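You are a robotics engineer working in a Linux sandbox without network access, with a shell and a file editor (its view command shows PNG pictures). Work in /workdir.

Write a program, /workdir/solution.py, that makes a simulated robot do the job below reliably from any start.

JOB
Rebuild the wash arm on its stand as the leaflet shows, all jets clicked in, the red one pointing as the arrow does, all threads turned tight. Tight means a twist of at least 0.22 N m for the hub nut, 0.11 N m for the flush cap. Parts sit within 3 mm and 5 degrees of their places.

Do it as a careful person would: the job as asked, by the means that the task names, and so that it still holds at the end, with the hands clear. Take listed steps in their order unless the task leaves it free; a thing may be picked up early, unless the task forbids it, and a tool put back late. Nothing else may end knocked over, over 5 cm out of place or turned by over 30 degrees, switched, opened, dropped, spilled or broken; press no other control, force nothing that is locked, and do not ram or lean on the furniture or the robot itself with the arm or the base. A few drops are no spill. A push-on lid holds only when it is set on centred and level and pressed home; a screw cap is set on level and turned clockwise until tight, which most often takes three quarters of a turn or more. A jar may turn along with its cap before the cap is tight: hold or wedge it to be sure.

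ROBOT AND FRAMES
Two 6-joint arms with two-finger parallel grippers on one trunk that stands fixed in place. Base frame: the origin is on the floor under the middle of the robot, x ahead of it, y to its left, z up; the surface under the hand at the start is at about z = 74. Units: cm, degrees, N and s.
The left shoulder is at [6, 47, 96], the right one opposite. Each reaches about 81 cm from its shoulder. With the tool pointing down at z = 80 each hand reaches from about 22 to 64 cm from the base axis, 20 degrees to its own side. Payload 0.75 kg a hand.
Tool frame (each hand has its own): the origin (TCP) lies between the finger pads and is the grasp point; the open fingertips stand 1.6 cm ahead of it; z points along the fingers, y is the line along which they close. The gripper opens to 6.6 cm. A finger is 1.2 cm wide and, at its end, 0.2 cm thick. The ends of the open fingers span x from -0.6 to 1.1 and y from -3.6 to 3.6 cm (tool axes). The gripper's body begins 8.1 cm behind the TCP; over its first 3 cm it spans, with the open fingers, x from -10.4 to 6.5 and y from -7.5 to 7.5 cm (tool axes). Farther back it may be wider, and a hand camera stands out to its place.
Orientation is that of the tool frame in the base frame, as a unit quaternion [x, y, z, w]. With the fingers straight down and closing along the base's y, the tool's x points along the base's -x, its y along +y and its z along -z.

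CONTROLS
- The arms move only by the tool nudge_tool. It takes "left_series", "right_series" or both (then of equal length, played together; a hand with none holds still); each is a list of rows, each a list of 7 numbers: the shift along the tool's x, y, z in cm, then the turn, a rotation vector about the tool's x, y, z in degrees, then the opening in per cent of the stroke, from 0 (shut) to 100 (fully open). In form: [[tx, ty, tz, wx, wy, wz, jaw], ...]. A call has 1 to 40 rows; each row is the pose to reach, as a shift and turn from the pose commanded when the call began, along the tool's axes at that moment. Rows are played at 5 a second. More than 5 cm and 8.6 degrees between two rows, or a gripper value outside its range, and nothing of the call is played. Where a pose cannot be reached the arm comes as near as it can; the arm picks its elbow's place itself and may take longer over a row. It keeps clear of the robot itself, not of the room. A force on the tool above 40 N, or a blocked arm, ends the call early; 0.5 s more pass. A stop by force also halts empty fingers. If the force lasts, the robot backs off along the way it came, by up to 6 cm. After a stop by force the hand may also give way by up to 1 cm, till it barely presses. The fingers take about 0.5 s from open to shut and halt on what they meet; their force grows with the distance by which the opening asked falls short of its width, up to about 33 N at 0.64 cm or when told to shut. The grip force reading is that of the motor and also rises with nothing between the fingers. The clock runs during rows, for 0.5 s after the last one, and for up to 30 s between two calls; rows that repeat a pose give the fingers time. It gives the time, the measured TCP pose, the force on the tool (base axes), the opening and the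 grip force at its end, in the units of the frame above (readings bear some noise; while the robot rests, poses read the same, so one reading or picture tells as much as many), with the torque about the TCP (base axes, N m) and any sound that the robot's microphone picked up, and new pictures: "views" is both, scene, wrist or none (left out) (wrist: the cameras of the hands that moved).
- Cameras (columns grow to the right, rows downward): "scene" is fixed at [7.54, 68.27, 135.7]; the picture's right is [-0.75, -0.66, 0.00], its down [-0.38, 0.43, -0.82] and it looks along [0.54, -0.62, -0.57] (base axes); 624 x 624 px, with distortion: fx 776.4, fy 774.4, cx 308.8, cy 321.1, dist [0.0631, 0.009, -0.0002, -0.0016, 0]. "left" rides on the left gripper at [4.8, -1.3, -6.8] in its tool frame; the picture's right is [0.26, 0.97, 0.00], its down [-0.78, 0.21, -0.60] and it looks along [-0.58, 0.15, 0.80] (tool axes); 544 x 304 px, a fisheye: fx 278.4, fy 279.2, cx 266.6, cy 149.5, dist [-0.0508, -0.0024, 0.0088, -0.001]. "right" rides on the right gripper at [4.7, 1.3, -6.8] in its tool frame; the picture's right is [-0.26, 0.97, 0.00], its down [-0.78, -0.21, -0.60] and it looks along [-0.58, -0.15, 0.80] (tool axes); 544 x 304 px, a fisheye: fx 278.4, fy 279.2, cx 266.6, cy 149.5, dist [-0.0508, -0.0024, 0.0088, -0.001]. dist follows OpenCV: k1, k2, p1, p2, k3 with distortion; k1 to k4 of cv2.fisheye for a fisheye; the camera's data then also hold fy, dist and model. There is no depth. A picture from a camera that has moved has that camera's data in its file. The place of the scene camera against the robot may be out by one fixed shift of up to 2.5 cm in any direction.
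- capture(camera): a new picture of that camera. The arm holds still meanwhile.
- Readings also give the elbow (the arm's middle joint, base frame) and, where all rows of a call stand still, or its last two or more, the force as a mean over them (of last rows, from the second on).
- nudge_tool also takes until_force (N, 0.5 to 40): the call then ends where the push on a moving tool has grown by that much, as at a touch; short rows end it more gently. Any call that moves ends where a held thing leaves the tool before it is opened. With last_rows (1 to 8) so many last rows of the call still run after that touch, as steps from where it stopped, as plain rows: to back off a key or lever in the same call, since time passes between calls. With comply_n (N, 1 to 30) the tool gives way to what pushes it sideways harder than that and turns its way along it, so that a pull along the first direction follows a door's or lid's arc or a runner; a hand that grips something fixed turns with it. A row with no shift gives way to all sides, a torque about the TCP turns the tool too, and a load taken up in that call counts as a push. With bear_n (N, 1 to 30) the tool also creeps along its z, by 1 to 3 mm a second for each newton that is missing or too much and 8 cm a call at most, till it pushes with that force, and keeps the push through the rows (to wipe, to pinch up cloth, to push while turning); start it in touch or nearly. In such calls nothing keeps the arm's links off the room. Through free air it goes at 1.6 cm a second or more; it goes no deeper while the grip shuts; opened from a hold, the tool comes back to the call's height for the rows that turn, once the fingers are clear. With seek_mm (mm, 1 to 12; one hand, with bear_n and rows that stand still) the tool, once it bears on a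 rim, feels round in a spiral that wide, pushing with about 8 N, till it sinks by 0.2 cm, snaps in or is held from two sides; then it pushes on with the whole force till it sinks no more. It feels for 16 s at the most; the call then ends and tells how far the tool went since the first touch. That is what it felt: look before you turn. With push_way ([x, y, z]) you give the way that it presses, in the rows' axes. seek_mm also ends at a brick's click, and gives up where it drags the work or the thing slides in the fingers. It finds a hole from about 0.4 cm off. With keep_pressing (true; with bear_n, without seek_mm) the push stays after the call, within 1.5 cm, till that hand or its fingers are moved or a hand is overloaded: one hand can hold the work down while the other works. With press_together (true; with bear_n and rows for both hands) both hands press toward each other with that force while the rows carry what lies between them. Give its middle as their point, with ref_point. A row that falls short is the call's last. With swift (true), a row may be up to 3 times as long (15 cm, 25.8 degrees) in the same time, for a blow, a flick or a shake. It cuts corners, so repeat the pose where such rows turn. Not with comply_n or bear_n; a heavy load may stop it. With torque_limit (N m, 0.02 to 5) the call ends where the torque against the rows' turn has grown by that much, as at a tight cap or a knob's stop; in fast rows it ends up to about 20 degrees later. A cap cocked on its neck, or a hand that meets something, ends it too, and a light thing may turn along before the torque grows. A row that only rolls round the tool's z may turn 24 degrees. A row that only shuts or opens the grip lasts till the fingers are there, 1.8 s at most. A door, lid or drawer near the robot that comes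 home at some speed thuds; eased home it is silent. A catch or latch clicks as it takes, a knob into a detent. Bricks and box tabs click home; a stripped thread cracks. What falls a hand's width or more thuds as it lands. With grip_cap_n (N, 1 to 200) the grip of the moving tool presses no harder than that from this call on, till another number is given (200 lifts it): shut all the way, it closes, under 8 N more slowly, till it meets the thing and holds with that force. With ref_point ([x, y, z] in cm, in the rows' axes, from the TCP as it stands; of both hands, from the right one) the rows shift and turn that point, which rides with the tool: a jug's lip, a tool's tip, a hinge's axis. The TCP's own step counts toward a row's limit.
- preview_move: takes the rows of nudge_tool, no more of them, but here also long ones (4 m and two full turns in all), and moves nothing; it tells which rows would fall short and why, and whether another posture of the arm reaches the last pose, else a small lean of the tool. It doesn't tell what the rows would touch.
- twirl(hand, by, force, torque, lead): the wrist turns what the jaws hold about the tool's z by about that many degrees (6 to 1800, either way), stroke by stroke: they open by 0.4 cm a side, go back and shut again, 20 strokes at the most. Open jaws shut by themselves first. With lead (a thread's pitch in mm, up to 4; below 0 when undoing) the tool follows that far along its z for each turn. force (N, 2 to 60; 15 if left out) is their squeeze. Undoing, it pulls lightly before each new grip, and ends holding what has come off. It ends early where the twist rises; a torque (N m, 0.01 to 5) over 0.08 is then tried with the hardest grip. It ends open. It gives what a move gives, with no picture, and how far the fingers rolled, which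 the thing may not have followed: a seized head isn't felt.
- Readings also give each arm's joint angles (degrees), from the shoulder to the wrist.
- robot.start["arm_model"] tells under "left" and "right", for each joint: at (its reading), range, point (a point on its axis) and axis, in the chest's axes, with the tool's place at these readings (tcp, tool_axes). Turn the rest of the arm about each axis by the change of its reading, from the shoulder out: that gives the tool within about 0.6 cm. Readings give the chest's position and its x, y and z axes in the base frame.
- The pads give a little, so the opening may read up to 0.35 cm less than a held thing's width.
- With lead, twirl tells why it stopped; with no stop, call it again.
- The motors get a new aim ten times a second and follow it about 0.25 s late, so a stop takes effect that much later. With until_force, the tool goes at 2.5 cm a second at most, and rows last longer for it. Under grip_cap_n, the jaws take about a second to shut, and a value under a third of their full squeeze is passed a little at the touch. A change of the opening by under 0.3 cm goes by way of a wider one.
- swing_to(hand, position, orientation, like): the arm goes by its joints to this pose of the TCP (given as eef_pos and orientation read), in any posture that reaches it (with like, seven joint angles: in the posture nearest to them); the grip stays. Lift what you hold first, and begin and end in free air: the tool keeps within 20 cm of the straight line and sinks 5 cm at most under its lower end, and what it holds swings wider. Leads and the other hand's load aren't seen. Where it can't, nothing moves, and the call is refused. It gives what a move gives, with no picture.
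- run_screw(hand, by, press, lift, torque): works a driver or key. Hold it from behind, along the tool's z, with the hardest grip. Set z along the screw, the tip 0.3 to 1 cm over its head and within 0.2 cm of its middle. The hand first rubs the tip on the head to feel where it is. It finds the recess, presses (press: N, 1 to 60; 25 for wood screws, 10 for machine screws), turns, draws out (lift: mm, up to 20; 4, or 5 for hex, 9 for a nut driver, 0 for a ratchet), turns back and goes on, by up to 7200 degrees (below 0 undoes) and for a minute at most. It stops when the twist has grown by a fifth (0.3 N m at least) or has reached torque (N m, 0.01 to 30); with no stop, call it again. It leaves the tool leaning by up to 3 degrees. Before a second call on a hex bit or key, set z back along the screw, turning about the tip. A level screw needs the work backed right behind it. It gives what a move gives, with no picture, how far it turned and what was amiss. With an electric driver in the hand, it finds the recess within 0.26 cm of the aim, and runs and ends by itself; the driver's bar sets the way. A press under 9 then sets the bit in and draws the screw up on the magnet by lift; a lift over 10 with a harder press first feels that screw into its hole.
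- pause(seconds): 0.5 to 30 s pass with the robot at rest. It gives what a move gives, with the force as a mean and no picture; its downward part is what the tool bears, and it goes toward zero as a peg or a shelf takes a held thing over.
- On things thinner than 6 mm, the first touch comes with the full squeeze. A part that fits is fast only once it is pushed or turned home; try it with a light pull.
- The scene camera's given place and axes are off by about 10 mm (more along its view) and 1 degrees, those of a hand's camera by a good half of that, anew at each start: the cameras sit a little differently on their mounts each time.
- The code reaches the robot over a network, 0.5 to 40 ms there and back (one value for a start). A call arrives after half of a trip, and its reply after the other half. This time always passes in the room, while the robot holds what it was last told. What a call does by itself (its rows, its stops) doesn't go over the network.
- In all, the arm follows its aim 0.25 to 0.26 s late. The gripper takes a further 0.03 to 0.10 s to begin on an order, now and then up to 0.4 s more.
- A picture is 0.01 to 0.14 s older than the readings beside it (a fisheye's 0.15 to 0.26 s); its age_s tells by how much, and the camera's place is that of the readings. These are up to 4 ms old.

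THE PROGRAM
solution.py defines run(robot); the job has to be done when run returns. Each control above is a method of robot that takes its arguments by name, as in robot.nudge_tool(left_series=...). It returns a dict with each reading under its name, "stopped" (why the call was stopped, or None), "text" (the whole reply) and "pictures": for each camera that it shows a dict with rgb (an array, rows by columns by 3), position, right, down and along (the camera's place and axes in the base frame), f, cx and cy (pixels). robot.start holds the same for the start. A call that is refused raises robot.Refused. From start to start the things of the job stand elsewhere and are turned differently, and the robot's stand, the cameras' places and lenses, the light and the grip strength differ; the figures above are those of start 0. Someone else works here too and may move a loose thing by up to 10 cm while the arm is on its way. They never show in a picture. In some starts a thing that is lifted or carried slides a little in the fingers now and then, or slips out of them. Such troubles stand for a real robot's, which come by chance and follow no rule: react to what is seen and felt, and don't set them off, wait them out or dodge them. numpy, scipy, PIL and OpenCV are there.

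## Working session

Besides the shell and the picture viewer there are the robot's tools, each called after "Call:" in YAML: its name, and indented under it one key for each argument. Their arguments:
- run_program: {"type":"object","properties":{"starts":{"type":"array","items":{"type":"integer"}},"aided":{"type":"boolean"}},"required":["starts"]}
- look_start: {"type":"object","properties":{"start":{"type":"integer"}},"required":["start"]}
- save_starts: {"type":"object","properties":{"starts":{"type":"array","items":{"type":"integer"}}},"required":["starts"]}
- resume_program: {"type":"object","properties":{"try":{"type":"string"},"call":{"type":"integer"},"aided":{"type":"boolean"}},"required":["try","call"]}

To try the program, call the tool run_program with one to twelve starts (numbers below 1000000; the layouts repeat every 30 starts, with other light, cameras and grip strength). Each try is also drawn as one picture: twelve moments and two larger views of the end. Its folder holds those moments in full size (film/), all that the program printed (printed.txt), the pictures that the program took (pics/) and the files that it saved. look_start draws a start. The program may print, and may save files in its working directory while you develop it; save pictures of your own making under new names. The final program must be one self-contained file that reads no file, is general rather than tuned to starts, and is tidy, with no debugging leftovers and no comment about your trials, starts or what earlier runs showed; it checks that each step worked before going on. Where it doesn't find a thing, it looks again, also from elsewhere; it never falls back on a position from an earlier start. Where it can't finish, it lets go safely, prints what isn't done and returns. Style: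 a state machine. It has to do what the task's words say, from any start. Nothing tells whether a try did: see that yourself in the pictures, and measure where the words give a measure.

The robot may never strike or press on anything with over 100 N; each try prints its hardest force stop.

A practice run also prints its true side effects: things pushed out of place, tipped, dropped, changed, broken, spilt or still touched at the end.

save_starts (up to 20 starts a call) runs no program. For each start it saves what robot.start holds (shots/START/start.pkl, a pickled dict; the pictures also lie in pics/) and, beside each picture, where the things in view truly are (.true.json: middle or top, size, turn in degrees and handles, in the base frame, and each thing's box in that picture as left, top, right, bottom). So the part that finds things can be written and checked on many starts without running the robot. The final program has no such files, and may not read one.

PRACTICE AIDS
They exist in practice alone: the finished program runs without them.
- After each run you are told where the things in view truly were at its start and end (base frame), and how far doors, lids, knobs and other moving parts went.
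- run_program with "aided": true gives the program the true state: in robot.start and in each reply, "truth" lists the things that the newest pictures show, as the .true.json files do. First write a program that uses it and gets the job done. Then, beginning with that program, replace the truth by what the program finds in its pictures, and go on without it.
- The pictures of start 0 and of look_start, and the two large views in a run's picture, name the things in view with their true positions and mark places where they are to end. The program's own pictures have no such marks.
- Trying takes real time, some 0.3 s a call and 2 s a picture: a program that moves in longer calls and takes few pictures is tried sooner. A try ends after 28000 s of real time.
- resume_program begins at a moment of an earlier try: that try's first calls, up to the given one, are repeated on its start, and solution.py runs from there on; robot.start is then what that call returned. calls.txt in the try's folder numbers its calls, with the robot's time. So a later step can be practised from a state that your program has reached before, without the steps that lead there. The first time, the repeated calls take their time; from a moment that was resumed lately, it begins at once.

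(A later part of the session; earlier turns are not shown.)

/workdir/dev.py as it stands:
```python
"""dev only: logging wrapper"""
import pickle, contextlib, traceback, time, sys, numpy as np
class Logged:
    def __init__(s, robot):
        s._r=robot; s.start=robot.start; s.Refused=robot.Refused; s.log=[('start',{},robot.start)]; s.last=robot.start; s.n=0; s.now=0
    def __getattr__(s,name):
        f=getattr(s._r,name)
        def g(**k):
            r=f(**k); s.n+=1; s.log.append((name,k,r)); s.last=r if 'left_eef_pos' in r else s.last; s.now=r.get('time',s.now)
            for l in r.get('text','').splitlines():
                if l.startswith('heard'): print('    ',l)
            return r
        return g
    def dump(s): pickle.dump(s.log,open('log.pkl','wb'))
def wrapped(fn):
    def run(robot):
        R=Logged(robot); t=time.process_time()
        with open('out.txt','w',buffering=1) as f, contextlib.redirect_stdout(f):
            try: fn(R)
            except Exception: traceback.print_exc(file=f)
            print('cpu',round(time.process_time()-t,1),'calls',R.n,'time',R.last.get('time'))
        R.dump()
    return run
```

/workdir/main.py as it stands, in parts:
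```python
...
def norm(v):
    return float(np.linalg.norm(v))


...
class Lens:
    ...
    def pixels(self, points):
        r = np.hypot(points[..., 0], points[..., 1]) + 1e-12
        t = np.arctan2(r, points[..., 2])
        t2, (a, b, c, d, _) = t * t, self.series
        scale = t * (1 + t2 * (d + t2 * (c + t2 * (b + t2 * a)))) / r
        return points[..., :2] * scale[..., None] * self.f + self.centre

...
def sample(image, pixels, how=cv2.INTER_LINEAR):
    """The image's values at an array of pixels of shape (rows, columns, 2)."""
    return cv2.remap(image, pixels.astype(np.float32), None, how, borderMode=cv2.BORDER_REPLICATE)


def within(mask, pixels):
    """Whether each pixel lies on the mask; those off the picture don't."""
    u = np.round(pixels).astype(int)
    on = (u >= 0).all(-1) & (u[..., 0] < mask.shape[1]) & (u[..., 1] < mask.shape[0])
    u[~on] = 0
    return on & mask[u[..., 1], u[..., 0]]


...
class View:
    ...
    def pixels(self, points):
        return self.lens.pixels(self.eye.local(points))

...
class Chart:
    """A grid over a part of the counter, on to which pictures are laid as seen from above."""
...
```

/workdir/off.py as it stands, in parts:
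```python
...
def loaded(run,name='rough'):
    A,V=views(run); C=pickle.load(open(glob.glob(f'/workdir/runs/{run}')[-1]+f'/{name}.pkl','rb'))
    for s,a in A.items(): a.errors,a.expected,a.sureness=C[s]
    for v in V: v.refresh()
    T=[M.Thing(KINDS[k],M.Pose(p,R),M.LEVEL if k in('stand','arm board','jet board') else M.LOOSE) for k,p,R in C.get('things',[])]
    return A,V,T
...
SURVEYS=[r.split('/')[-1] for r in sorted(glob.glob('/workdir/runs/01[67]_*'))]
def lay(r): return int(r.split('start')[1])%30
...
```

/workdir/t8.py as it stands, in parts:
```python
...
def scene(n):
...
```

```bash
cd /workdir && sed -n 290,560p src/h_job.py; cat devjob.py
```

```text
    def plan_fitting(self):
        self.grasp = plan_fit(self.arms, self.part, self.seat, self.stand.pose, self.others(self.part))
        if self.grasp is None:
            return self.plan_clearing
        self.purpose, self.spots = self.insert, []
        return self.pick

    def plan_clearing(self):
        """Plans to set the part down at a free spot from which it can be fitted, upright if that can be."""
        part, others = self.part, self.others(self.part)
        self.moves[part] += 1
        if self.moves[part] > 6 or part.kind is WASH_ARM:
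            raise Trouble(f"there is no way to fit the {part.kind.name} from where it is")
        seat = next(seat for seat in SEATS if seat.kind is part.kind and seat not in self.fitted)
        place = self.stand.pose.place([seat.x, 0, 0]) + self.shift
        fitter = min(self.arms, key=lambda arm: arm.distance(place))
        taken_points = np.r_[cloud_of(others), self.ground]
        for arms, upright in (([fitter], True), (self.arms, True), (self.arms, False)):
            self.spots = free_spots(arms, taken_points, (place + part.middle) / 2)
            if not upright:
                self.spots = beds(arms, part.kind, self.spots[:30], others)
            self.grasp = plan_rest(self.arms, part, self.spots, others)
            if self.grasp:
                self.purpose = self.put_down
                return self.pick
        raise Trouble(f"the {part.kind.name} can't be gripped where it is")

    # ---- states: moving things

    def drag(self):
        """Draws the stand over the counter, by its collar or by the wash arm's hub."""
        self.moves[STAND] += 1
        self.part = self.fitted.get(SEATS[1], self.stand)
        self.grasp, shift = plan_haul(self.arms, self.stand, self.part, self.shift, self.others(self.part))
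        if self.grasp is None or self.moves[STAND] > 8:
            raise Trouble("the stand can't be brought within reach")
        arm = self.grasp.arm
        self.use(arm)
        self.reach_for(lambda view: self.see_stand([view], 0.3))
        self.grip()
        start, held, force = arm.tool, arm.tool.inverse() @ self.stand.pose, 8.0
        way, length = shift / norm(shift), norm(shift)
        for _ in range(int(length) + 10):
            gone = (arm.tool.p - start.p) @ way
            if gone > length - 0.7:
                break
            aim = start + way * min(length, gone + 2.0)
            pull = (aim.p - arm.tool.p) * [1, 1, 0]
            stopped = arm.play([arm.pushing(arm.joints(aim), pull / norm(pull) * force + 4 * Z)] * 3)
            force = min(15.0, max(2.0, force - 3 if stopped else force + 0.8 * ((aim.p - arm.tool.p) @ way - 0.5)))
            if arm.width < 3:
                break
            self.move_stand(flat(*arm.tool.place(held.p)[:2], self.stand.pose.yaw))
        arm.relax()
        self.release(0.85)
        arm.withdraw(8.0)
        self.doubted.add(self.stand)
        return self.choose

    def pick(self):
        arm, part = self.grasp.arm, self.part
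        self.use(arm)
        arm.snapped = False
        self.reach_for(self.see_part)
        self.grip()
        self.origin, held = part.pose, arm.tool.inverse() @ part.pose
        point = held.place(Z * GRIPS[part.kind].heights[0])
        self.held = held.turned(swing(held.R[:, 2], held.R[:, 2] * [1, 0, 1] / norm(held.R[::2, 2])), point) + -point * Y
        if part.kind in THREADS and self.at_seat():
            self.spin = (self.stand.pose.inverse() @ part.pose).yaw
            return self.screw
        arm.go(arm.reachable(arm.tool + Z * 3.5), step=0.7)
        arm.resync()
        self.see_held(arm.look())
        return self.purpose

    def resting_place(self):
        """Where to leave the held part: at a planned spot, at any free one, or where it was taken from."""
        arm, part = self.arm, self.part
        if part.kind is not WASH_ARM:
            ground = footprint(self.stand.pose, 24, 13) if self.stand in self.doubted else self.ground
            anywhere = free_spots([arm], np.r_[cloud_of(self.others(part)), ground], arm.tool.p, 20)
            for spots in (self.spots, anywhere, [(*spot, yaw) for spot in anywhere[:5] for yaw in range(0, 360, 60)]):
                pose = stowing(arm, part.kind, self.held, spots, self.others(part))[1]
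                if pose:
                    return pose
        return self.origin

    def put_down(self):
        arm, part, pose = self.arm, self.part, self.resting_place()
        self.carry(pose @ self.held.inverse() + Z * 3)
        self.see_held(arm.look())
        goal = pose @ self.held.inverse()
        arm.land(goal + Z * 0.4, 0.15, 2)
        arm.sink(goal + Z * -0.25)
        arm.relax()
        part.pose = pose
        self.release()
        arm.withdraw(5.0)
        if pose.tilt > 1:
            self.doubted.add(part)
        return self.choose

    # ---- states: fitting a part

    def insert(self):
        """Brings the held part over its seat, lines it up by sight and tries whether it enters."""
        arm, seat = self.arm, self.seat
        tool = fitting(arm, seat, self.stand.pose, self.held, self.others(self.part), arm.tool)[1]
        if tool is None:
            raise Trouble(f"the {seat.kind.name} can't be fitted as it is held")
        self.spin = (self.stand.pose.inverse() @ tool @ self.held).yaw
        if seat.kind is WASH_ARM and abs(self.spin) > 90:
            self.move_stand(self.stand.pose @ flat(0, 0, 180, 0))
            self.spin = 0.0
        self.carry(self.tool_at(seat.entry + 4.0))
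        self.sight(0.6)
        arm.go(arm.reachable(self.tool_at(seat.entry + 2.0)))
        for aside in np.r_[[0 * Z] * 2, circle(4) * 0.1]:
            for _ in range(4):
                arm.land(self.tool_at(seat.entry + HOVER, aside), 0.05)
                self.sight(0.15)
                if norm((self.tool_at(seat.entry + HOVER, aside).place(self.held.p) - arm.tool.place(self.held.p))[:2]) < 0.07:
                    break
            arm.sink(self.tool_at(seat.entry - PECK, aside))
            if self.height() < seat.entry - PECK / 2:
                return self.screw if seat.kind in THREADS else self.click if seat.kind in (JET, DRIVE_JET) else self.lower
            arm.go(arm.reachable(self.tool_at(seat.entry + 1.5)), step=0.7)
            arm.resync()
        raise Trouble(f"the {seat.kind.name} doesn't go on")

    def sight(self, slack):
        view = self.arm.look()
        self.see_held(view)
        self.see_stand([view], slack)

    def lower(self):
        """Slides the bush, the wash arm or the washer down the spindle, and rocks it where it catches."""
        arm, seat = self.arm, self.seat
        for rock in (0, 0, 2, -2, 4, -4):
            arm.go(self.tool_at(seat.height - 0.4).turned(turn(Z * rock), self.place()), step=0.4, relax=False)
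            if self.height() < seat.height + 0.25:
                arm.relax()
                self.release()
                return self.check
        raise Trouble(f"the {seat.kind.name} sticks on the spindle")

    def click(self):
        """Presses the jet till it snaps in, and lets go while still pressing."""
        arm = self.arm
        for force in (5, 8, 11, 14, 18):
            arm.press(force)
            if arm.snapped:
                arm.press(4)
                arm.grip(2 * (GRIPS[self.part.kind].radius + 0.4))
                if arm.snapped:
                    self.held = None
                    return self.check
                self.grip()
        raise Trouble(f"the {self.seat.kind.name} doesn't click in")

    def screw(self):
        """Turns the nut or the cap down, stroke by stroke, and tightens it."""
        arm, seat, thread = self.arm, self.seat, THREADS[self.seat.kind]
        arm.go(self.tool_at(seat.height + 0.2), step=0.3, relax=False)
        height, grip = self.height(), GRIPS[seat.kind]
        self.part.pose, self.held = arm.tool @ self.held, None
        arm.relax()

        def round_by(angle, lead):
            """Readings along a turn about the seat's axis, clockwise from above."""
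            start = flat(*self.place()[:2], arm.tool.yaw, self.place(height)[2]) @ Pose((0, 0, 0), turn(Z * 180) @ DOWN)
            start = start @ Pose((-PAD_MIDDLE, 0, grip.beyond - FINGERTIP - grip.heights[0]))
            return [arm.joints(start.turned(turn(-Z * a), self.place()) + -Z * lead * a / 360)
                    for a in np.linspace(0, angle, 2 + int(abs(angle) / 7.9))[1:]]
        for _ in range(14):
            before = arm.q[5]
            stopped = arm.play([arm.pushing(q, -1.5 * Z) for q in round_by(ROLL_RANGE - before, thread.pitch)],
                               torque_limit=0.12)
            height = max(seat.height, height - thread.pitch * (arm.q[5] - before) / 360)
            while stopped and arm.twist < thread.twist and arm.q[5] < ROLL_RANGE + 10:
                arm.run([arm.command + np.eye(6)[5] * np.clip(0.5 + 7 * (thread.twist - arm.twist), 1.0, 3.0)])
            tight = arm.twist >= thread.twist
            arm.relax()
            if tight:
                self.release()
                return self.check
            arm.grip(2 * (grip.radius + 0.7))
            arm.follow(round_by(-ROLL_RANGE - arm.q[5], 0.0))
            self.grip()
        raise Trouble(f"the {seat.kind.name} doesn't get tight")

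    def sits(self, part, seat, views):
        """Whether the views show a part at home on its seat; where they show it off, its pose is noted."""
        off = self.see_on_seat(part, seat, views, [0.0])
        if off is None:
            self.doubted.add(part)
            return False
        part.pose = self.stand.pose @ flat(seat.x, 0, 0, seat.height) @ off
        askew = abs(off.yaw) if part.kind in (WASH_ARM, DRIVE_JET) else 0.0
        return norm(off.p[:2]) < 0.3 and off.p[2] < 0.32 and max(off.tilt, askew) < 3.5

    def check(self):
        """Draws the hand back and looks whether the part sits."""
        arm, part, seat = self.arm, self.part, self.seat
        arm.withdraw(5.0)
        part.pose = self.stand.pose @ flat(seat.x, 0, 0, seat.height)
        views = [arm.look()]
        self.see_stand(views, 0.4)
        if not self.sits(part, seat, views):
            views = self.inspect(part.middle, 15)
            self.see_stand(views, 0.4)
            if not self.sits(part, seat, views):
                raise Trouble(f"the {part.kind.name} doesn't sit")
        self.doubted.discard(part)
        self.fitted[seat] = part
        self.move_stand(flat(*self.stand.pose.p[:2], self.stand.pose.yaw))
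        return self.choose

    # ---- states: ending and setbacks

    def review(self):
        """Looks along the wash arm once more, whether its caps and jets are all still in place."""
        if self.stand in self.doubted:
            return self.look_again
        for side in (-1, 1):
            views = self.inspect(self.stand.pose.place([9.5 * side, 0, DECK]), 17, (-50, 0, 50))
            for self.seat, self.part in list(self.fitted.items()):
                if self.seat.x * side > 0:
                    self.see_stand(views, 0.3)
                    if not self.sits(self.part, self.seat, views):
                        del self.fitted[self.seat]
                        raise Trouble(f"the {self.part.kind.name} no longer sits")
        return self.finish

    def finish(self):
        for arm in self.arms:
            arm.park()

    def recover(self):
        """Gets the hand clear. A part that is still held is set down; one that isn't is looked for."""
        arm = self.arm
        arm.relax()
        if self.held is not None:
            self.part.pose = arm.tool @ self.held
            if arm.width > 0.8:
                arm.go(arm.reachable(arm.tool + Z * max(0.0, TRAVEL_HEIGHT - arm.tool.p[2])), step=0.7)
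                arm.resync()
                return self.put_down
            self.part.pose.p[2] = min(self.part.pose.p[2], TABLE + (self.seat.height if self.at_seat() else 0))
        self.held = None
        arm.grip(min(STROKE, max(arm.opening, arm.width + 1.0)))
        arm.withdraw(5.0)
        if self.part in self.loose(WASH_ARM, *PARTS):
            self.doubted.add(self.part)
        return self.choose if self.things else self.survey


def run(robot):
    Job(robot).run()
"""dev only: traced job with snapshots"""
import sys, os, io, pickle, time, numpy as np, cv2
sys.path.insert(0,'/workdir')
import main as M
from dev import wrapped
np.set_printoptions(precision=2,suppress=True,linewidth=200)
KINDS={k.name:k for k in (*M.PARTS,M.WASH_ARM,M.STAND,*M.BOARDS)}
class P(pickle.Pickler):
    def persistent_id(s,o):
        if isinstance(o,M.Kind): return o.name
        if o is s.robot: return 'robot'
        if isinstance(o,M.Seat): return M.SEATS.index(o)
class U(pickle.Unpickler):
    def persistent_load(s,i): return s.robot if i=='robot' else M.SEATS[i] if isinstance(i,int) else KINDS[i]
def drawn(v,T,s=2,gam=.8,scene=None):
    im=cv2.resize((255*(v.rgb/255.)**gam).astype(np.uint8),None,fx=s,fy=s,interpolation=cv2.INTER_CUBIC)
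    for t in T:
        for e in M.traces(t,[v],scene or T):
            for a,w in zip(e.pixels,e.weights): cv2.circle(im,tuple(np.round(((a+.5)*s-.5)*8).astype(int)),7,(255,0,255) if w==1 else (0,255,255),-1,cv2.LINE_AA,3)
    return im
LAST={}
def spy(name):
    f=getattr(M,name)
    def g(*a,**k):
        LAST[name]=r=f(*a,**k); return r
    setattr(M,name,g)
spy('refit'); spy('merit')
def armspy(name):
    f=getattr(M.Arm,name)
    def g(s,*a,**k):
        n=s.robot.n; r=f(s,*a,**k)
        if name=='land': print('    land n%d miss'%(s.robot.n-n),a[0].p-s.tool.p)
        if name=='sink': print('    sink miss',a[0].p-s.tool.p)
        if name=='press': print('    press',a[0],s.tool.p,s.snapped)
        if name=='grip': print('    grip %.2f -> %.2f'%(a[0],s.width),s.tool.p,'snap'*s.snapped)
        if name=='play' and (r or k): print('    play',k,r,'q6 %.0f Tz %.2f w %.2f'%(s.q[5],s.twist,s.width),s.tool.p)
        elif name=='play' and len(a[0])==1: print('    step q6 %.1f Tz %.2f w %.2f'%(s.q[5],s.twist,s.width))
        return r
    setattr(M.Arm,name,g)
for n in ('land','sink','press','grip','play'): armspy(n)
class DevJob(M.Job):
    PICS=True
    def pic(s,v,name,T):
        if not s.PICS: return
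        os.makedirs('dbg',exist_ok=True); cv2.imwrite('dbg/%04d_%s.jpg'%(s.robot.n,name),drawn(v,T,scene=s.things)[...,::-1],[1,88])
    def step(s,state):
        os.makedirs('snap',exist_ok=True); f=f'snap/{s.robot.n}.pkl'
        if not os.path.exists(f):
            p=P(open(f,'wb')); p.robot=s.robot; p.dump((s,state.__name__)); open('snap/index','a').write(' '.join(map(str,[s.robot.n,*key(getattr(s.robot,'last',None) or s.robot.start)]))+'\n')
        t=time.process_time(); name=state.__name__
        print('[%d t=%s] %s %s %.1f'%(s.robot.n,s.robot.now,name,s.seat.kind.name,s.seat.x),s.arm.side[0],time.strftime('%H:%M:%S'))
        if name in STOP or (STOP_AT and s.seat is M.SEATS[STOP_AT]): return None
        r=super().step(state)
        if name in('survey','search','look_again'):
            for x in s.things if name!='look_again' else [s.stand]+[s.part]*(s.part is not None): print('   ',x.kind.name,x.middle,'tilt %.0f yaw %.0f'%(x.pose.tilt,x.pose.yaw),'%.2f'%getattr(x,'score',0))
        if r and r.__name__ in('pick','drag'):
            g=s.grasp
            if r.__name__=='pick': print('    plan',g.arm.side,s.part.kind.name,s.part.middle,'tilt %.0f lean %.0f cost %.1f open %.1f'%(s.part.pose.tilt,g.lean,g.cost,g.opening),'q',M.backward(g.arm.side,g.tool).round(),s.purpose.__name__,len(s.spots[0]) if s.spots else '','cpu %.1f'%(time.process_time()-t))
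            else: print('    shift',s.shift)
        return r
    def inspect(s,*a,**k):
        V=super().inspect(*a,**k)
        for v in V: s.robot.n+=0
        print('    inspect',len(V)); return V
    def see_stand(s,views,slack):
        b=s.place(M.DECK); y=s.stand.pose.yaw
        try: super().see_stand(views,slack)
        finally:
            print('    #%d stand %.2f d'%(s.robot.n,LAST['refit']),s.place(M.DECK)-b,'z %.2f dyaw %.1f tilt %.1f'%(s.place(M.DECK)[2]-M.DECK,M.wrap(s.stand.pose.yaw-y),s.stand.pose.tilt)); s.pic(views[0],'stand',[s.stand,*s.fitted.values()]+[s.part]*(s.held is not None))
    def see_part(s,view):
        b=s.part.middle
        try: super().see_part(view)
        finally:
            print('    #%d part %.2f/%.2f d'%(s.robot.n,LAST['refit'],LAST['merit']),s.part.middle-b,'tilt %.1f'%s.part.pose.tilt); s.pic(view,'part',[s.part])
    def see_held(s,view):
        b=s.held
        try: super().see_held(view)
        finally:
            print('    #%d held %.2f'%(s.robot.n,LAST['refit']),s.held.p,'d',s.held.p-b.p,M.turn_of(s.held.R@b.R.T).round(1)); s.pic(view,'held',[s.part])
    def see_on_seat(s,part,seat,views,h):
        r=super().see_on_seat(part,seat,views,h); print('    #%d on seat'%s.robot.n,seat.kind.name,seat.x,'%.2f'%LAST['merit'],r and r.p,r and 'tilt %.1f yaw %.1f'%(r.tilt,r.yaw)); return r
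def key(r):
    if 'left_eef_pos' in r: return np.r_[r['left_eef_pos'],r['right_eef_pos'],r['left_gripper_width'],r['right_gripper_width'],r['time']/100]
    p=list(r['pictures'].values())[0]; return np.r_[p['position'],p['along'],p['rgb'][::8,::8].mean((0,1))/100]
STOP=(); STOP_AT=0
def load(path,robot):
    u=U(open(path,'rb')); u.robot=robot; return u.load()
@wrapped
def run(robot):
    if robot.start.get('time')==0:
        job=DevJob(robot); state=job.survey
    else:
        import glob
        k=key(robot.start); L=[(np.abs(np.array(l.split()[1:],float)-k).sum(),-i,f[:-5]+l.split()[0]+'.pkl') for i,f in enumerate(sorted(glob.glob('/workdir/runs/*/snap/index'))) for l in open(f)]
        d,_,path=min(L); print('resume',path,d); assert d<6; robot.n=int(os.path.basename(path)[:-4]); job,name=load(path,robot); state=getattr(job,name)
        for a in job.arms: c=a.command-a.q; a.read(robot.start); a.command=a.q+c
    while state: state=job.step(state)
```

```bash
cd /workdir && ls; ls runs | tail -30; ls shots | head -40; cat off.py; cat s.sh o.sh; cat fs.py; cat t18.py
```

```text
__pycache__
an1.py
an10.py
an11.py
an12.py
an2.py
an3.py
an4.py
an5.py
an6.py
an7.py
an8.py
an9.py
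arm0.py
arm1.py
build.py
cal004.pkl
dev.py
dev0.py
devjob.py
dims.pkl
dims.py
ed.py
fing.pkl
fs.py
kin.py
main.py
o.sh
off.py
pics
replay.py
runs
s.sh
sh.py
shots
solution.py
src
start0
survey_dev.py
t1.py
t10.py
t11.py
t12.py
t13.py
t14.py
t15.py
t16.py
t17.py
t18.py
t2.py
t3.py
t4.out
t4.py
t5.py
t6.py
t7.py
t8.py
t9.py
tools.py
v
vis.py
013_start6
014_start6
015_start6
016_start31
016_start37
016_start38
017_start39
017_start42
017_start43
017_start46
017_start47
017_start49
017_start52
017_start53
017_start58
018_start30
018_start32
018_start36
019_start30
019_start32
019_start36
020_start36
021_start36
022_start36
023_start36
024_start36
025_start36
026_start61
026_start72
026_start88
0
1
10
11
12
13
14
15
16
17
18
19
2
20
21
22
23
24
25
26
27
28
29
3
4
5
6
7
8
9
"""dev only: offline access to logged runs"""
import pickle, glob, numpy as np, cv2
from tools import save, grid, truth
import main as M
np.set_printoptions(precision=2,suppress=True,linewidth=200)
class Fake:
    def __init__(s,start): s.start=start
def logof(run):
    return pickle.load(open(glob.glob(f'/workdir/runs/{run}')[-1]+'/log.pkl','rb'))
def views(run):
    L=logof(run); R=Fake(L[0][2]); A={s:M.Arm(R,s) for s in M.SIGN}; V=[]
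    for name,k,r in L:
        if name=='capture':
            a=A[k['camera']]; v=M.View(a,r['pictures'][a.side]); V.append(v)
        elif 'left_eef_pos' in r:
            for a in A.values(): a.read(r)
    return A,V
def loaded(run,name='rough'):
    A,V=views(run); C=pickle.load(open(glob.glob(f'/workdir/runs/{run}')[-1]+f'/{name}.pkl','rb'))
    for s,a in A.items(): a.errors,a.expected,a.sureness=C[s]
    for v in V: v.refresh()
    T=[M.Thing(KINDS[k],M.Pose(p,R),M.LEVEL if k in('stand','arm board','jet board') else M.LOOSE) for k,p,R in C.get('things',[])]
    return A,V,T
KINDS={k.name:k for k in (M.JET,M.DRIVE_JET,M.CAP,M.NUT,M.WASHER,M.BUSH,M.WASH_ARM,M.STAND,M.ARM_BOARD,M.JET_BOARD)}
TN={'stand':'service stand'}
def store(run,name,A,T):
    C={s:(a.errors,a.expected,a.sureness) for s,a in A.items()}; C['things']=[(t.kind.name,t.pose.p,t.pose.R) for t in T]
    pickle.dump(C,open(glob.glob(f'/workdir/runs/{run}')[-1]+f'/{name}.pkl','wb'))
def versus(t,n):
    L=[x for x in truth(n) if x['name']==TN.get(t.kind.name,t.kind.name)]
    if not L: return None,None
    x=min(L,key=lambda x:np.linalg.norm(x['centre']-t.middle)); return t.middle-x['centre'],x
def drawn(v,T,s=2,gam=.8):
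    im=cv2.resize((255*(v.rgb/255.)**gam).astype(np.uint8),None,fx=s,fy=s,interpolation=cv2.INTER_CUBIC)
    for t in T:
        for e in M.traces(t,[v],T):
            for a,w in zip(e.pixels,e.weights): cv2.circle(im,tuple(np.round(((a+.5)*s-.5)*8).astype(int)),7,(255,0,255) if w==1 else (0,255,255),-1,cv2.LINE_AA,3)
    return im
def crop(v,T,t,half=40,size=320):
    s=max(2,int(round(size/2/half))); im=drawn(v,T,s); m=v.pixels(t.middle if hasattr(t,'middle') else t); im=cv2.copyMakeBorder(im,*[half*s]*4,cv2.BORDER_CONSTANT); x,y=np.clip(m*s,0,[544*s,304*s]).astype(int)
    return cv2.resize(im[y:y+2*half*s,x:x+2*half*s],(size,size))
SURVEYS=[r.split('/')[-1] for r in sorted(glob.glob('/workdir/runs/01[67]_*'))]
def lay(r): return int(r.split('start')[1])%30
def pool(job,items):
    from multiprocessing import Pool
    cv2.setNumThreads(0)
    with Pool(2) as p:
        for o in p.imap(job,items): print(o,flush=True)
#!/bin/bash
# s.sh runprefix : troubles and milestones
for d in /workdir/runs/$1*; do echo "== $d"; grep -n "^[a-zA-Z]\|heard: [^s]\|Error\|\] check\|\] drag" $d/out.txt | awk '/\] check|\] drag/{gsub(/[0-9]*:\[/,""); printf "%s:%s%s ",$1,substr($3,1,1),substr($4,1,5); n=1; next} {if(n)print ""; n=0; print substr($0,1,150)}'; done
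#!/bin/bash
# o.sh [run] : compact trace
d=$(ls -d /workdir/runs/${1:-}* | tail -1); echo $d; cut -c1-${W:-140} $d/out.txt | grep -v "\] choose\|\] recover\|\] plan_\|^    [a-z ]* \[.*\] tilt .* yaw"
import pickle,sys,glob,numpy as np, main as M
np.set_printoptions(precision=1,suppress=True,linewidth=200)
L=pickle.load(open(glob.glob('runs/'+sys.argv[1])[0]+'/log.pkl','rb')); s=sys.argv[2]
for i in range(int(sys.argv[3]),int(sys.argv[4])):
    n,k,r=L[i]
    if s+'_eef_pos' in r and n!='capture':
        print(i,n[:5],len(k.get(s+'_series',[])),np.array(r[s+'_eef_pos']),'q',M.backward(s,M.Pose(r[s+'_eef_pos'],M.Rotation.from_quat(r[s+'_orientation']).as_matrix())).round(),'F',np.array(r[s+'_wrist_force']),(r['stopped'] or '')[11:18],(r['stopped'] or '')[-110:] if i<int(sys.argv[3])+3 else '')
# force reading vs command-reading, from logs (commands re-integrated from rows)
import pickle,glob,numpy as np, main as M
np.set_printoptions(precision=2,suppress=True,linewidth=200)
def data(run,s):
    L=pickle.load(open(glob.glob('runs/'+run)[0]+'/log.pkl','rb')); D=[]
    P=lambda r:M.Pose(r[s+'_eef_pos'],M.Rotation.from_quat(r[s+'_orientation']).as_matrix())
    C=P(L[0][2])
    for i,(n,k,r) in enumerate(L):
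        if n=='nudge_tool' and s+'_series' in k:
            w=k[s+'_series'][-1]; C=C@M.Pose(w[:3],M.turn(w[3:6]))
            if r['stopped'] or 'out of reach' in r['text']: C=P(r); continue
            D.append((i,M.backward(s,C),M.backward(s,P(r)),np.r_[r[s+'_wrist_force'],r[s+'_wrist_torque']]))
    return D
for run,s in (('026_start72','left'),('026_start61','left'),('026_start61','right'),('026_start88','right')):
    D=data(run,s); T=[];E=[];Q=[]
    for i,c,q,F in D:
        tool,p,a=M.forward(s,q); T.append(np.cross(a,tool.p-p)@F[:3]/100+a@F[3:]); E.append(c-q); Q.append(q)
    T,E,Q=map(np.array,(T,E,Q)); F=np.array([np.linalg.norm(d[3][:3]) for d in D])
    print(run,s,len(D))
    for lo,hi in((20,40),(40,50),(50,60),(60,80),(80,140)):
        m=(Q[:,2]>lo)&(Q[:,2]<=hi)
        if m.sum()>3: print('  q3',lo,hi,m.sum(),'F max %.0f p90 %.0f'%(F[m].max(),np.percentile(F[m],90)),'tau2',np.percentile(T[m,1],[5,95]),'tau3',np.percentile(T[m,2],[5,95]),'tau5',np.percentile(T[m,4],[5,95]),'slope',[round(np.polyfit(np.radians(E[m,j]),T[m,j],1)[0]) for j in (1,2)])
    if '72' in run:
        for d,t,e in list(zip(D,T,E))[-16:]: print(d[0],d[2].round(),'c-q',e,'tau',t,'F',d[3][:3])
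```

View /workdir/start0/pics/000_scene.png

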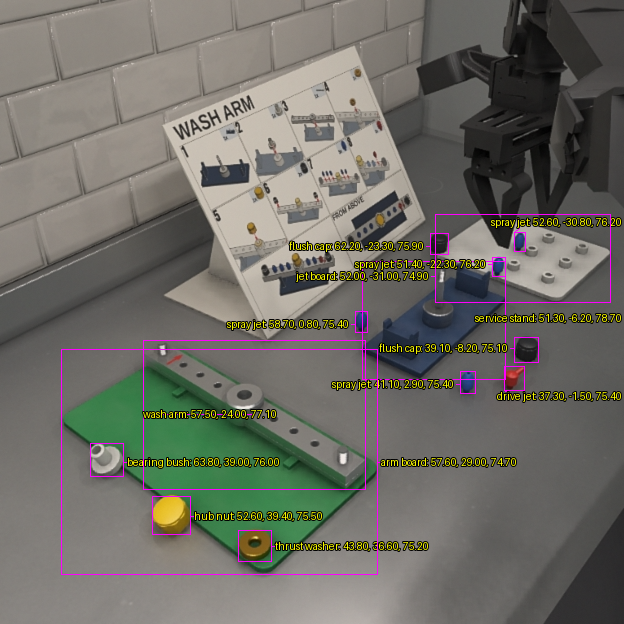

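```bash
cd /workdir && ls shots/0 shots/0/pics; cat > t20.py <<'E'
import cv2,glob,numpy as np
ims=[cv2.resize(cv2.imread(glob.glob(f'shots/{i}/pics/*scene.png')[0]),(312,312),interpolation=cv2.INTER_AREA) for i in range(30)]
cv2.imwrite('v/a.png',np.vstack([np.hstack(ims[i*6:i*6+6]) for i in range(5)]))
E
python3 t20.py
```

```text
shots/0:
pics
start.pkl

shots/0/pics:
000_left.json
000_left.png
000_left.true.json
000_right.json
000_right.png
000_right.true.json
000_scene.json
000_scene.png
000_scene.true.json
```

View /workdir/v/a.png

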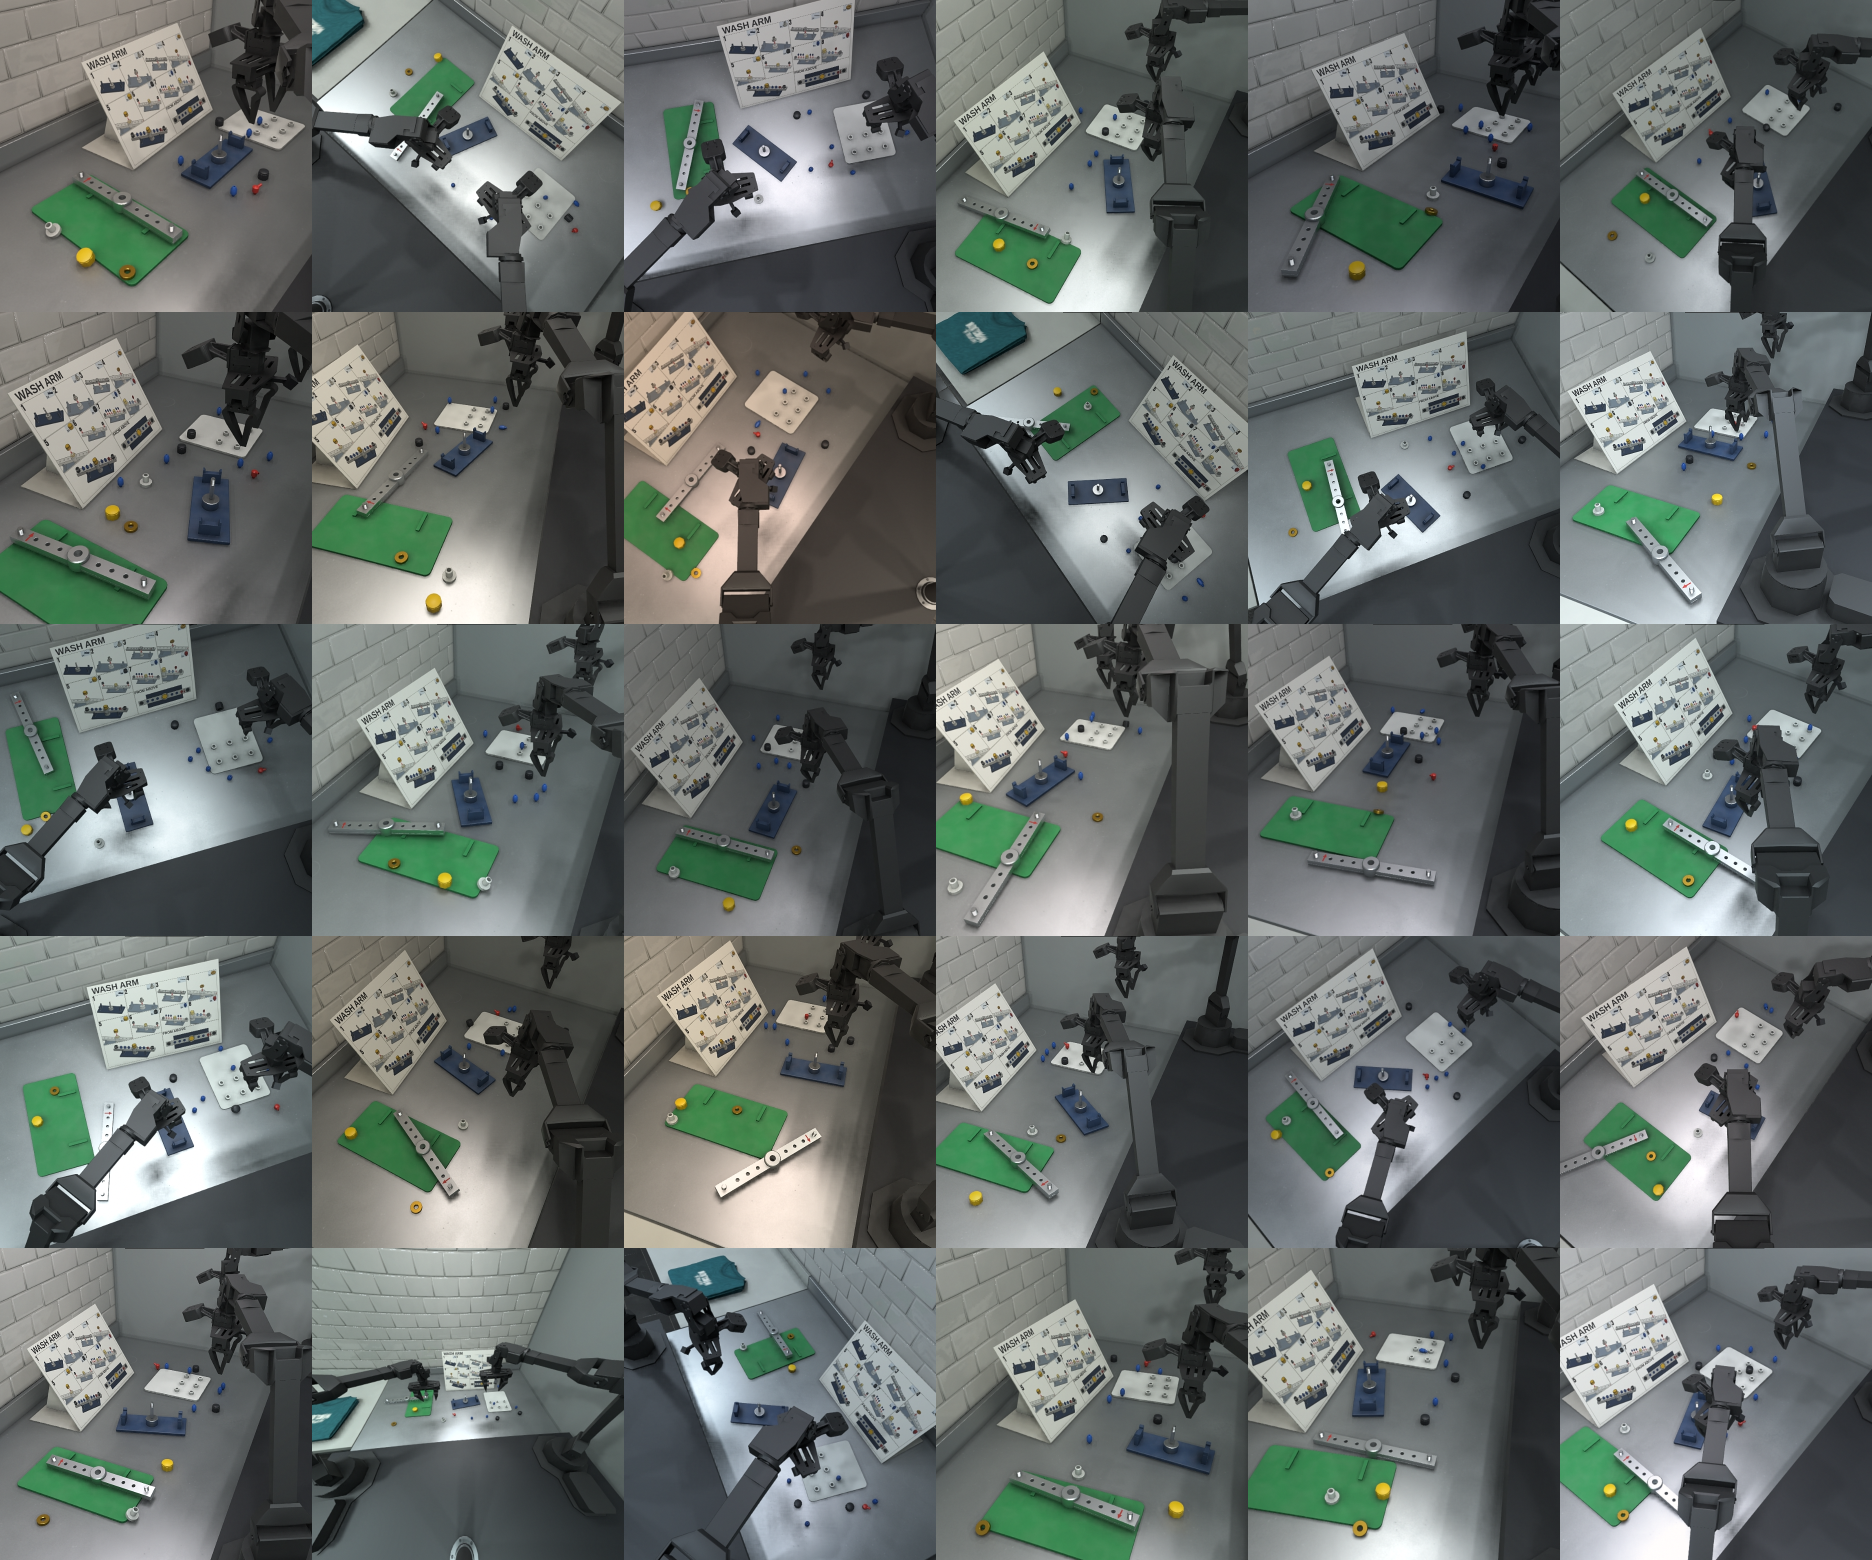

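```bash
cd /workdir && cat > t21.py <<'E'
from off import *
ims=[]
for r in SURVEYS:
    A,V,T=loaded(r,'fine')
    ch=M.Chart(np.array([[10.,-90.],[100.,80.]]),0.5); acc=0;w=0
    for v in V:
        pts=np.dstack([ch.xy,np.full(ch.xy.shape[:2],M.TABLE,np.float32)]); ins=(pts-v.eye.p)@v.eye.R; px=v.lens.pixels(ins)
        wt=M.within(v.free,px)*((v.eye.p[2]-M.TABLE)/np.linalg.norm(ins,axis=2))**8
        acc=acc+M.sample(v.rgb,px)*wt[...,None]; w=w+wt
    im=(255*(acc/(w[...,None]+1e-9)/255).clip(0,1)**.7).astype(np.uint8)
    im=np.ascontiguousarray(im.transpose(1,0,2)[::-1,::-1])
    for y in(-80,-70,-60,-50,50,60,70): x=int((80-y)*2); im[::4,x]=(255,0,0)
    for x in(20,70,80,90): im[int((100-x)*2),::4]=(255,0,0)
    cv2.putText(im,str(lay(r)),(4,14),0,.5,(255,255,0)); ims.append(cv2.resize(im,None,fx=1.5,fy=1.5))
cv2.imwrite('v/a.png',np.vstack([np.hstack(ims[i*3:i*3+3]) for i in range(4)])[...,::-1])
E
export OMP_NUM_THREADS=1 OPENBLAS_NUM_THREADS=1; python3 t21.py
```

```text
(no output)
```

View /workdir/v/a.png

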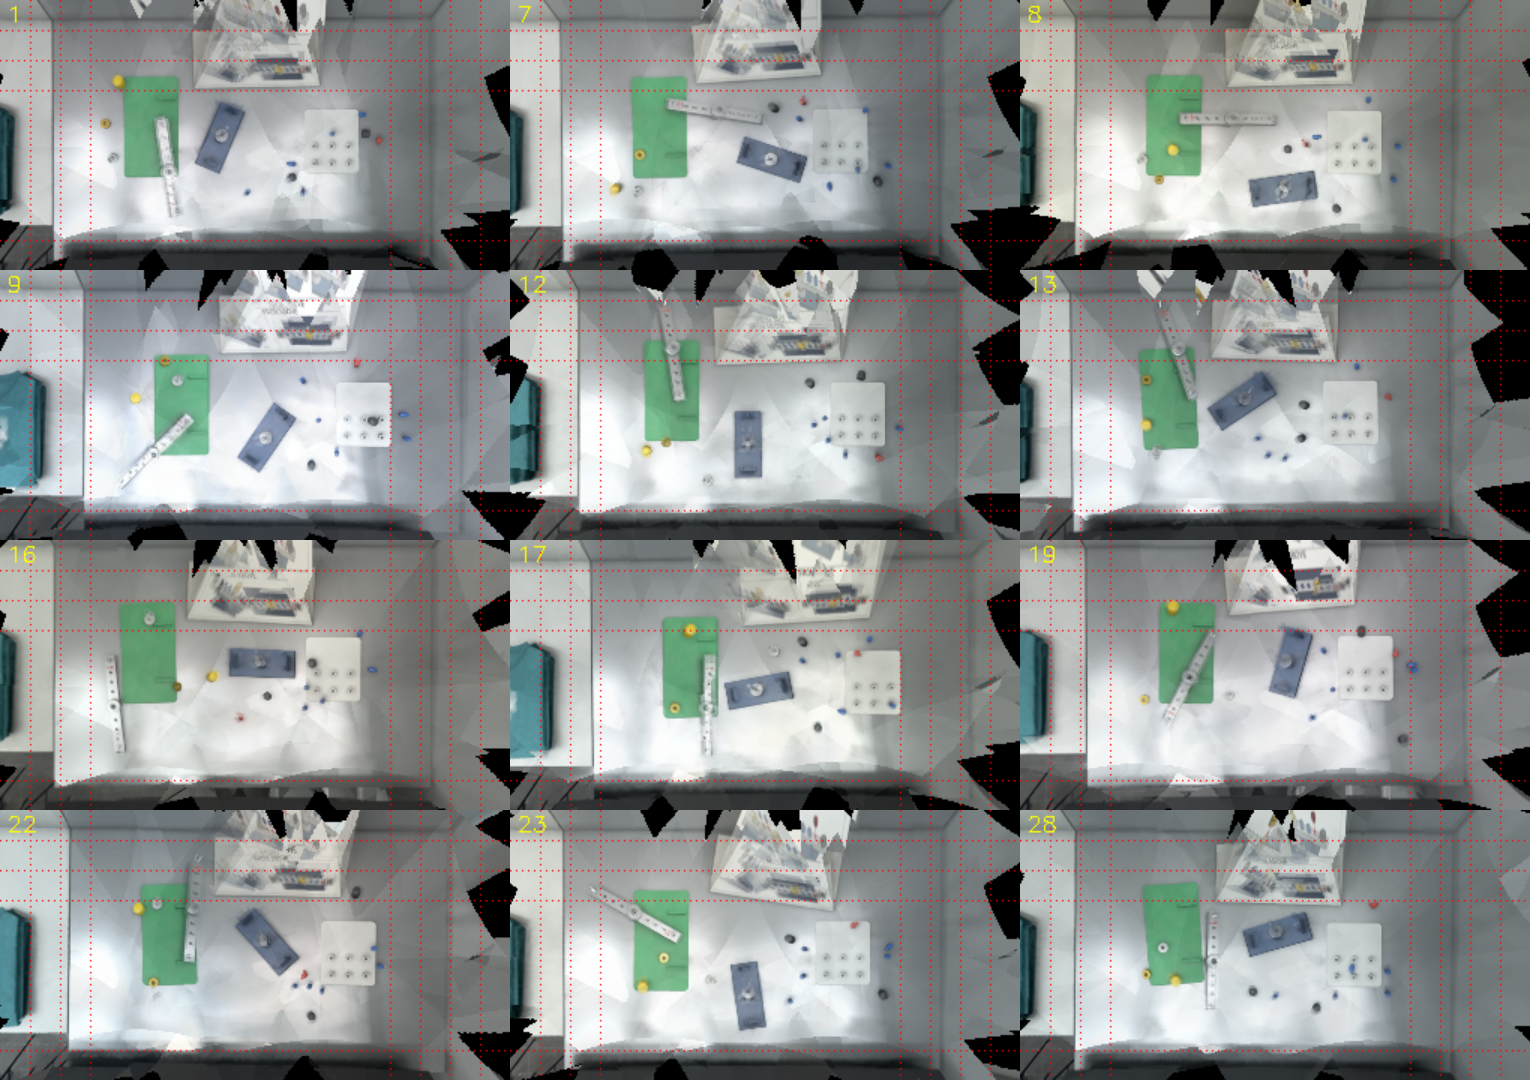

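```bash
cd /workdir && export OMP_NUM_THREADS=1; sed -n '/^\[146/,$p' runs/026_start72/out.txt | cut -c1-190 | head -50; python3 t18.py | tail -16
```

```text
[146 t=263.4] choose bearing bush 0.0 l 01:39:10
[146 t=263.4] plan_fitting wash arm 0.0 l 01:39:10
    plan left wash arm [71.65 26.18 76.35] tilt 1 lean -35 cost 20.2 open 6.0 q [-21.  63.  47.  18.  37. -32.] insert  cpu 0.2
[146 t=263.4] pick wash arm 0.0 l 01:39:10
    #149 part 0.51/0.51 d [-0.02  0.11  0.02] tilt 0.3
    land n2 miss [-0.03 -0.06 -0.1 ]
    #154 part 0.43/0.43 d [-0.02 -0.03  0.06] tilt 0.4
    sink miss [ 0.16 -0.05  0.13]
    grip 0.00 -> 4.30 [71.29 26.29 77.22] 
    play {} stopped in row 9 (left hand): the force on the tool passed its limit at 40 N (the readings are from after the stop); the commanded pose is now the measured one q6 -29 Tz 0.03 w 4
wash arm, pick: the left arm was stopped: stopped in row 9 (left hand): the force on the tool passed its limit at 40 N (the readings are from after the stop); the commanded pose is now the m
[157 t=282.4] recover wash arm 0.0 l 01:39:26
    play {} stopped in row 4 (left hand): the force on the tool passed its limit at 40 N (the readings are from after the stop); the commanded pose is now the measured one q6 -29 Tz 0.04 w 4
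wash arm, recover: the left arm was stopped: stopped in row 4 (left hand): the force on the tool passed its limit at 40 N (the readings are from after the stop); the commanded pose is now th
[159 t=284.6] recover wash arm 0.0 l 01:39:29
    play {} stopped in row 5 (left hand): the force on the tool passed its limit at 40 N (the readings are from after the stop); the commanded pose is now the measured one q6 -28 Tz 0.05 w 4
wash arm, recover: the left arm was stopped: stopped in row 5 (left hand): the force on the tool passed its limit at 40 N (the readings are from after the stop); the commanded pose is now th
[161 t=286.9] recover wash arm 0.0 l 01:39:31
    play {} stopped in row 6 (left hand): the force on the tool passed its limit at 40 N (the readings are from after the stop); the commanded pose is now the measured one q6 -27 Tz 0.02 w 4
wash arm, recover: the left arm was stopped: stopped in row 6 (left hand): the force on the tool passed its limit at 40 N (the readings are from after the stop); the commanded pose is now th
[163 t=289.5] recover wash arm 0.0 l 01:39:35
    play {} stopped in row 7 (left hand): the force on the tool passed its limit at 40 N (the readings are from after the stop); the commanded pose is now the measured one q6 -26 Tz 0.04 w 4
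wash arm, recover: the left arm was stopped: stopped in row 7 (left hand): the force on the tool passed its limit at 40 N (the readings are from after the stop); the commanded pose is now th
[165 t=292.2] recover wash arm 0.0 l 01:39:38
    play {} stopped in row 6 (left hand): the force on the tool passed its limit at 40 N (the readings are from after the stop); the commanded pose is now the measured one q6 -25 Tz -0.04 w 
wash arm, recover: the left arm was stopped: stopped in row 6 (left hand): the force on the tool passed its limit at 40 N (the readings are from after the stop); the commanded pose is now th
[167 t=294.8] recover wash arm 0.0 l 01:39:42
    play {} stopped in row 7 (left hand): the force on the tool passed its limit at 40 N (the readings are from after the stop); the commanded pose is now the measured one q6 -24 Tz -0.04 w 
wash arm, recover: the left arm was stopped: stopped in row 7 (left hand): the force on the tool passed its limit at 40 N (the readings are from after the stop); the commanded pose is now th
[169 t=297.6] recover wash arm 0.0 l 01:39:46
    play {} stopped in row 6 (left hand): the force on the tool passed its limit at 40 N (the readings are from after the stop); the commanded pose is now the measured one q6 -22 Tz 0.04 w 4
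wash arm, recover: the left arm was stopped: stopped in row 6 (left hand): the force on the tool passed its limit at 40 N (the readings are from after the stop); the commanded pose is now th
[171 t=300.2] recover wash arm 0.0 l 01:39:50
    play {} stopped in row 7 (left hand): the force on the tool passed its limit at 40 N (the readings are from after the stop); the commanded pose is now the measured one q6 -22 Tz 0.05 w 4
wash arm, recover: the left arm was stopped: stopped in row 7 (left hand): the force on the tool passed its limit at 40 N (the readings are from after the stop); the commanded pose is now th
[173 t=303.0] recover wash arm 0.0 l 01:39:54
[175 t=308.4] put_down wash arm 0.0 l 01:40:00
    #178 held 0.21 [ 1.13 -0.    2.19] d [0. 0. 0.] [0. 0. 0.]
wash arm, put_down: the wash arm doesn't show between the fingers
cpu 43.3 calls 178 time 313.1
  q3 20 40 5 F max 16 p90 11 tau2 [-0.62  2.37] tau3 [-0.35  2.93] tau5 [0.05 2.12] slope [-65, -23]
  q3 40 50 61 F max 29 p90 18 tau2 [-2.4   2.63] tau3 [-3.34  4.1 ] tau5 [-1.82  3.36] slope [-63, -3]
  q3 50 60 19 F max 26 p90 22 tau2 [-5.36  2.8 ] tau3 [-3.35  3.18] tau5 [-3.14  2.33] slope [-115, -31]
  q3 60 80 35 F max 26 p90 21 tau2 [-1.88  2.29] tau3 [-3.68  2.92] tau5 [-3.24  1.99] slope [-56, -136]
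  q3 80 140 62 F max 13 p90 8 tau2 [-2.2   1.34] tau3 [-3.14  1.86] tau5 [-1.73  1.06] slope [-74, -97]
026_start61 right 478
  q3 40 50 4 F max 16 p90 15 tau2 [-0.52  1.87] tau3 [-1.7   3.27] tau5 [-1.09  1.94] slope [-12, 1]
  q3 50 60 63 F max 24 p90 18 tau2 [-2.76  2.53] tau3 [-5.2  3.8] tau5 [-3.09  2.68] slope [-31, -19]
  q3 60 80 288 F max 20 p90 12 tau2 [-5.17  1.35] tau3 [-4.61  2.38] tau5 [-2.06  1.48] slope [-51, 0]
  q3 80 140 122 F max 14 p90 9 tau2 [-2.1  1.1] tau3 [-2.25  2.36] tau5 [-1.17  1.53] slope [-26, 2]
026_start88 right 510
  q3 20 40 23 F max 23 p90 22 tau2 [-7.14  0.54] tau3 [-6.48  3.46] tau5 [-4.19  3.66] slope [-61, -2]
  q3 40 50 80 F max 23 p90 19 tau2 [-8.98  2.48] tau3 [-6.37  4.58] tau5 [-2.73  3.56] slope [-157, -84]
  q3 50 60 58 F max 26 p90 19 tau2 [-9.28  1.32] tau3 [-7.18  3.82] tau5 [-2.75  2.77] slope [-91, 7]
  q3 60 80 40 F max 26 p90 24 tau2 [-3.33  3.01] tau3 [-3.17  2.41] tau5 [-2.53  1.22] slope [-85, -9]
  q3 80 140 309 F max 27 p90 11 tau2 [-2.73  1.64] tau3 [-3.03  2.56] tau5 [-1.48  1.93] slope [-115, -62]
```

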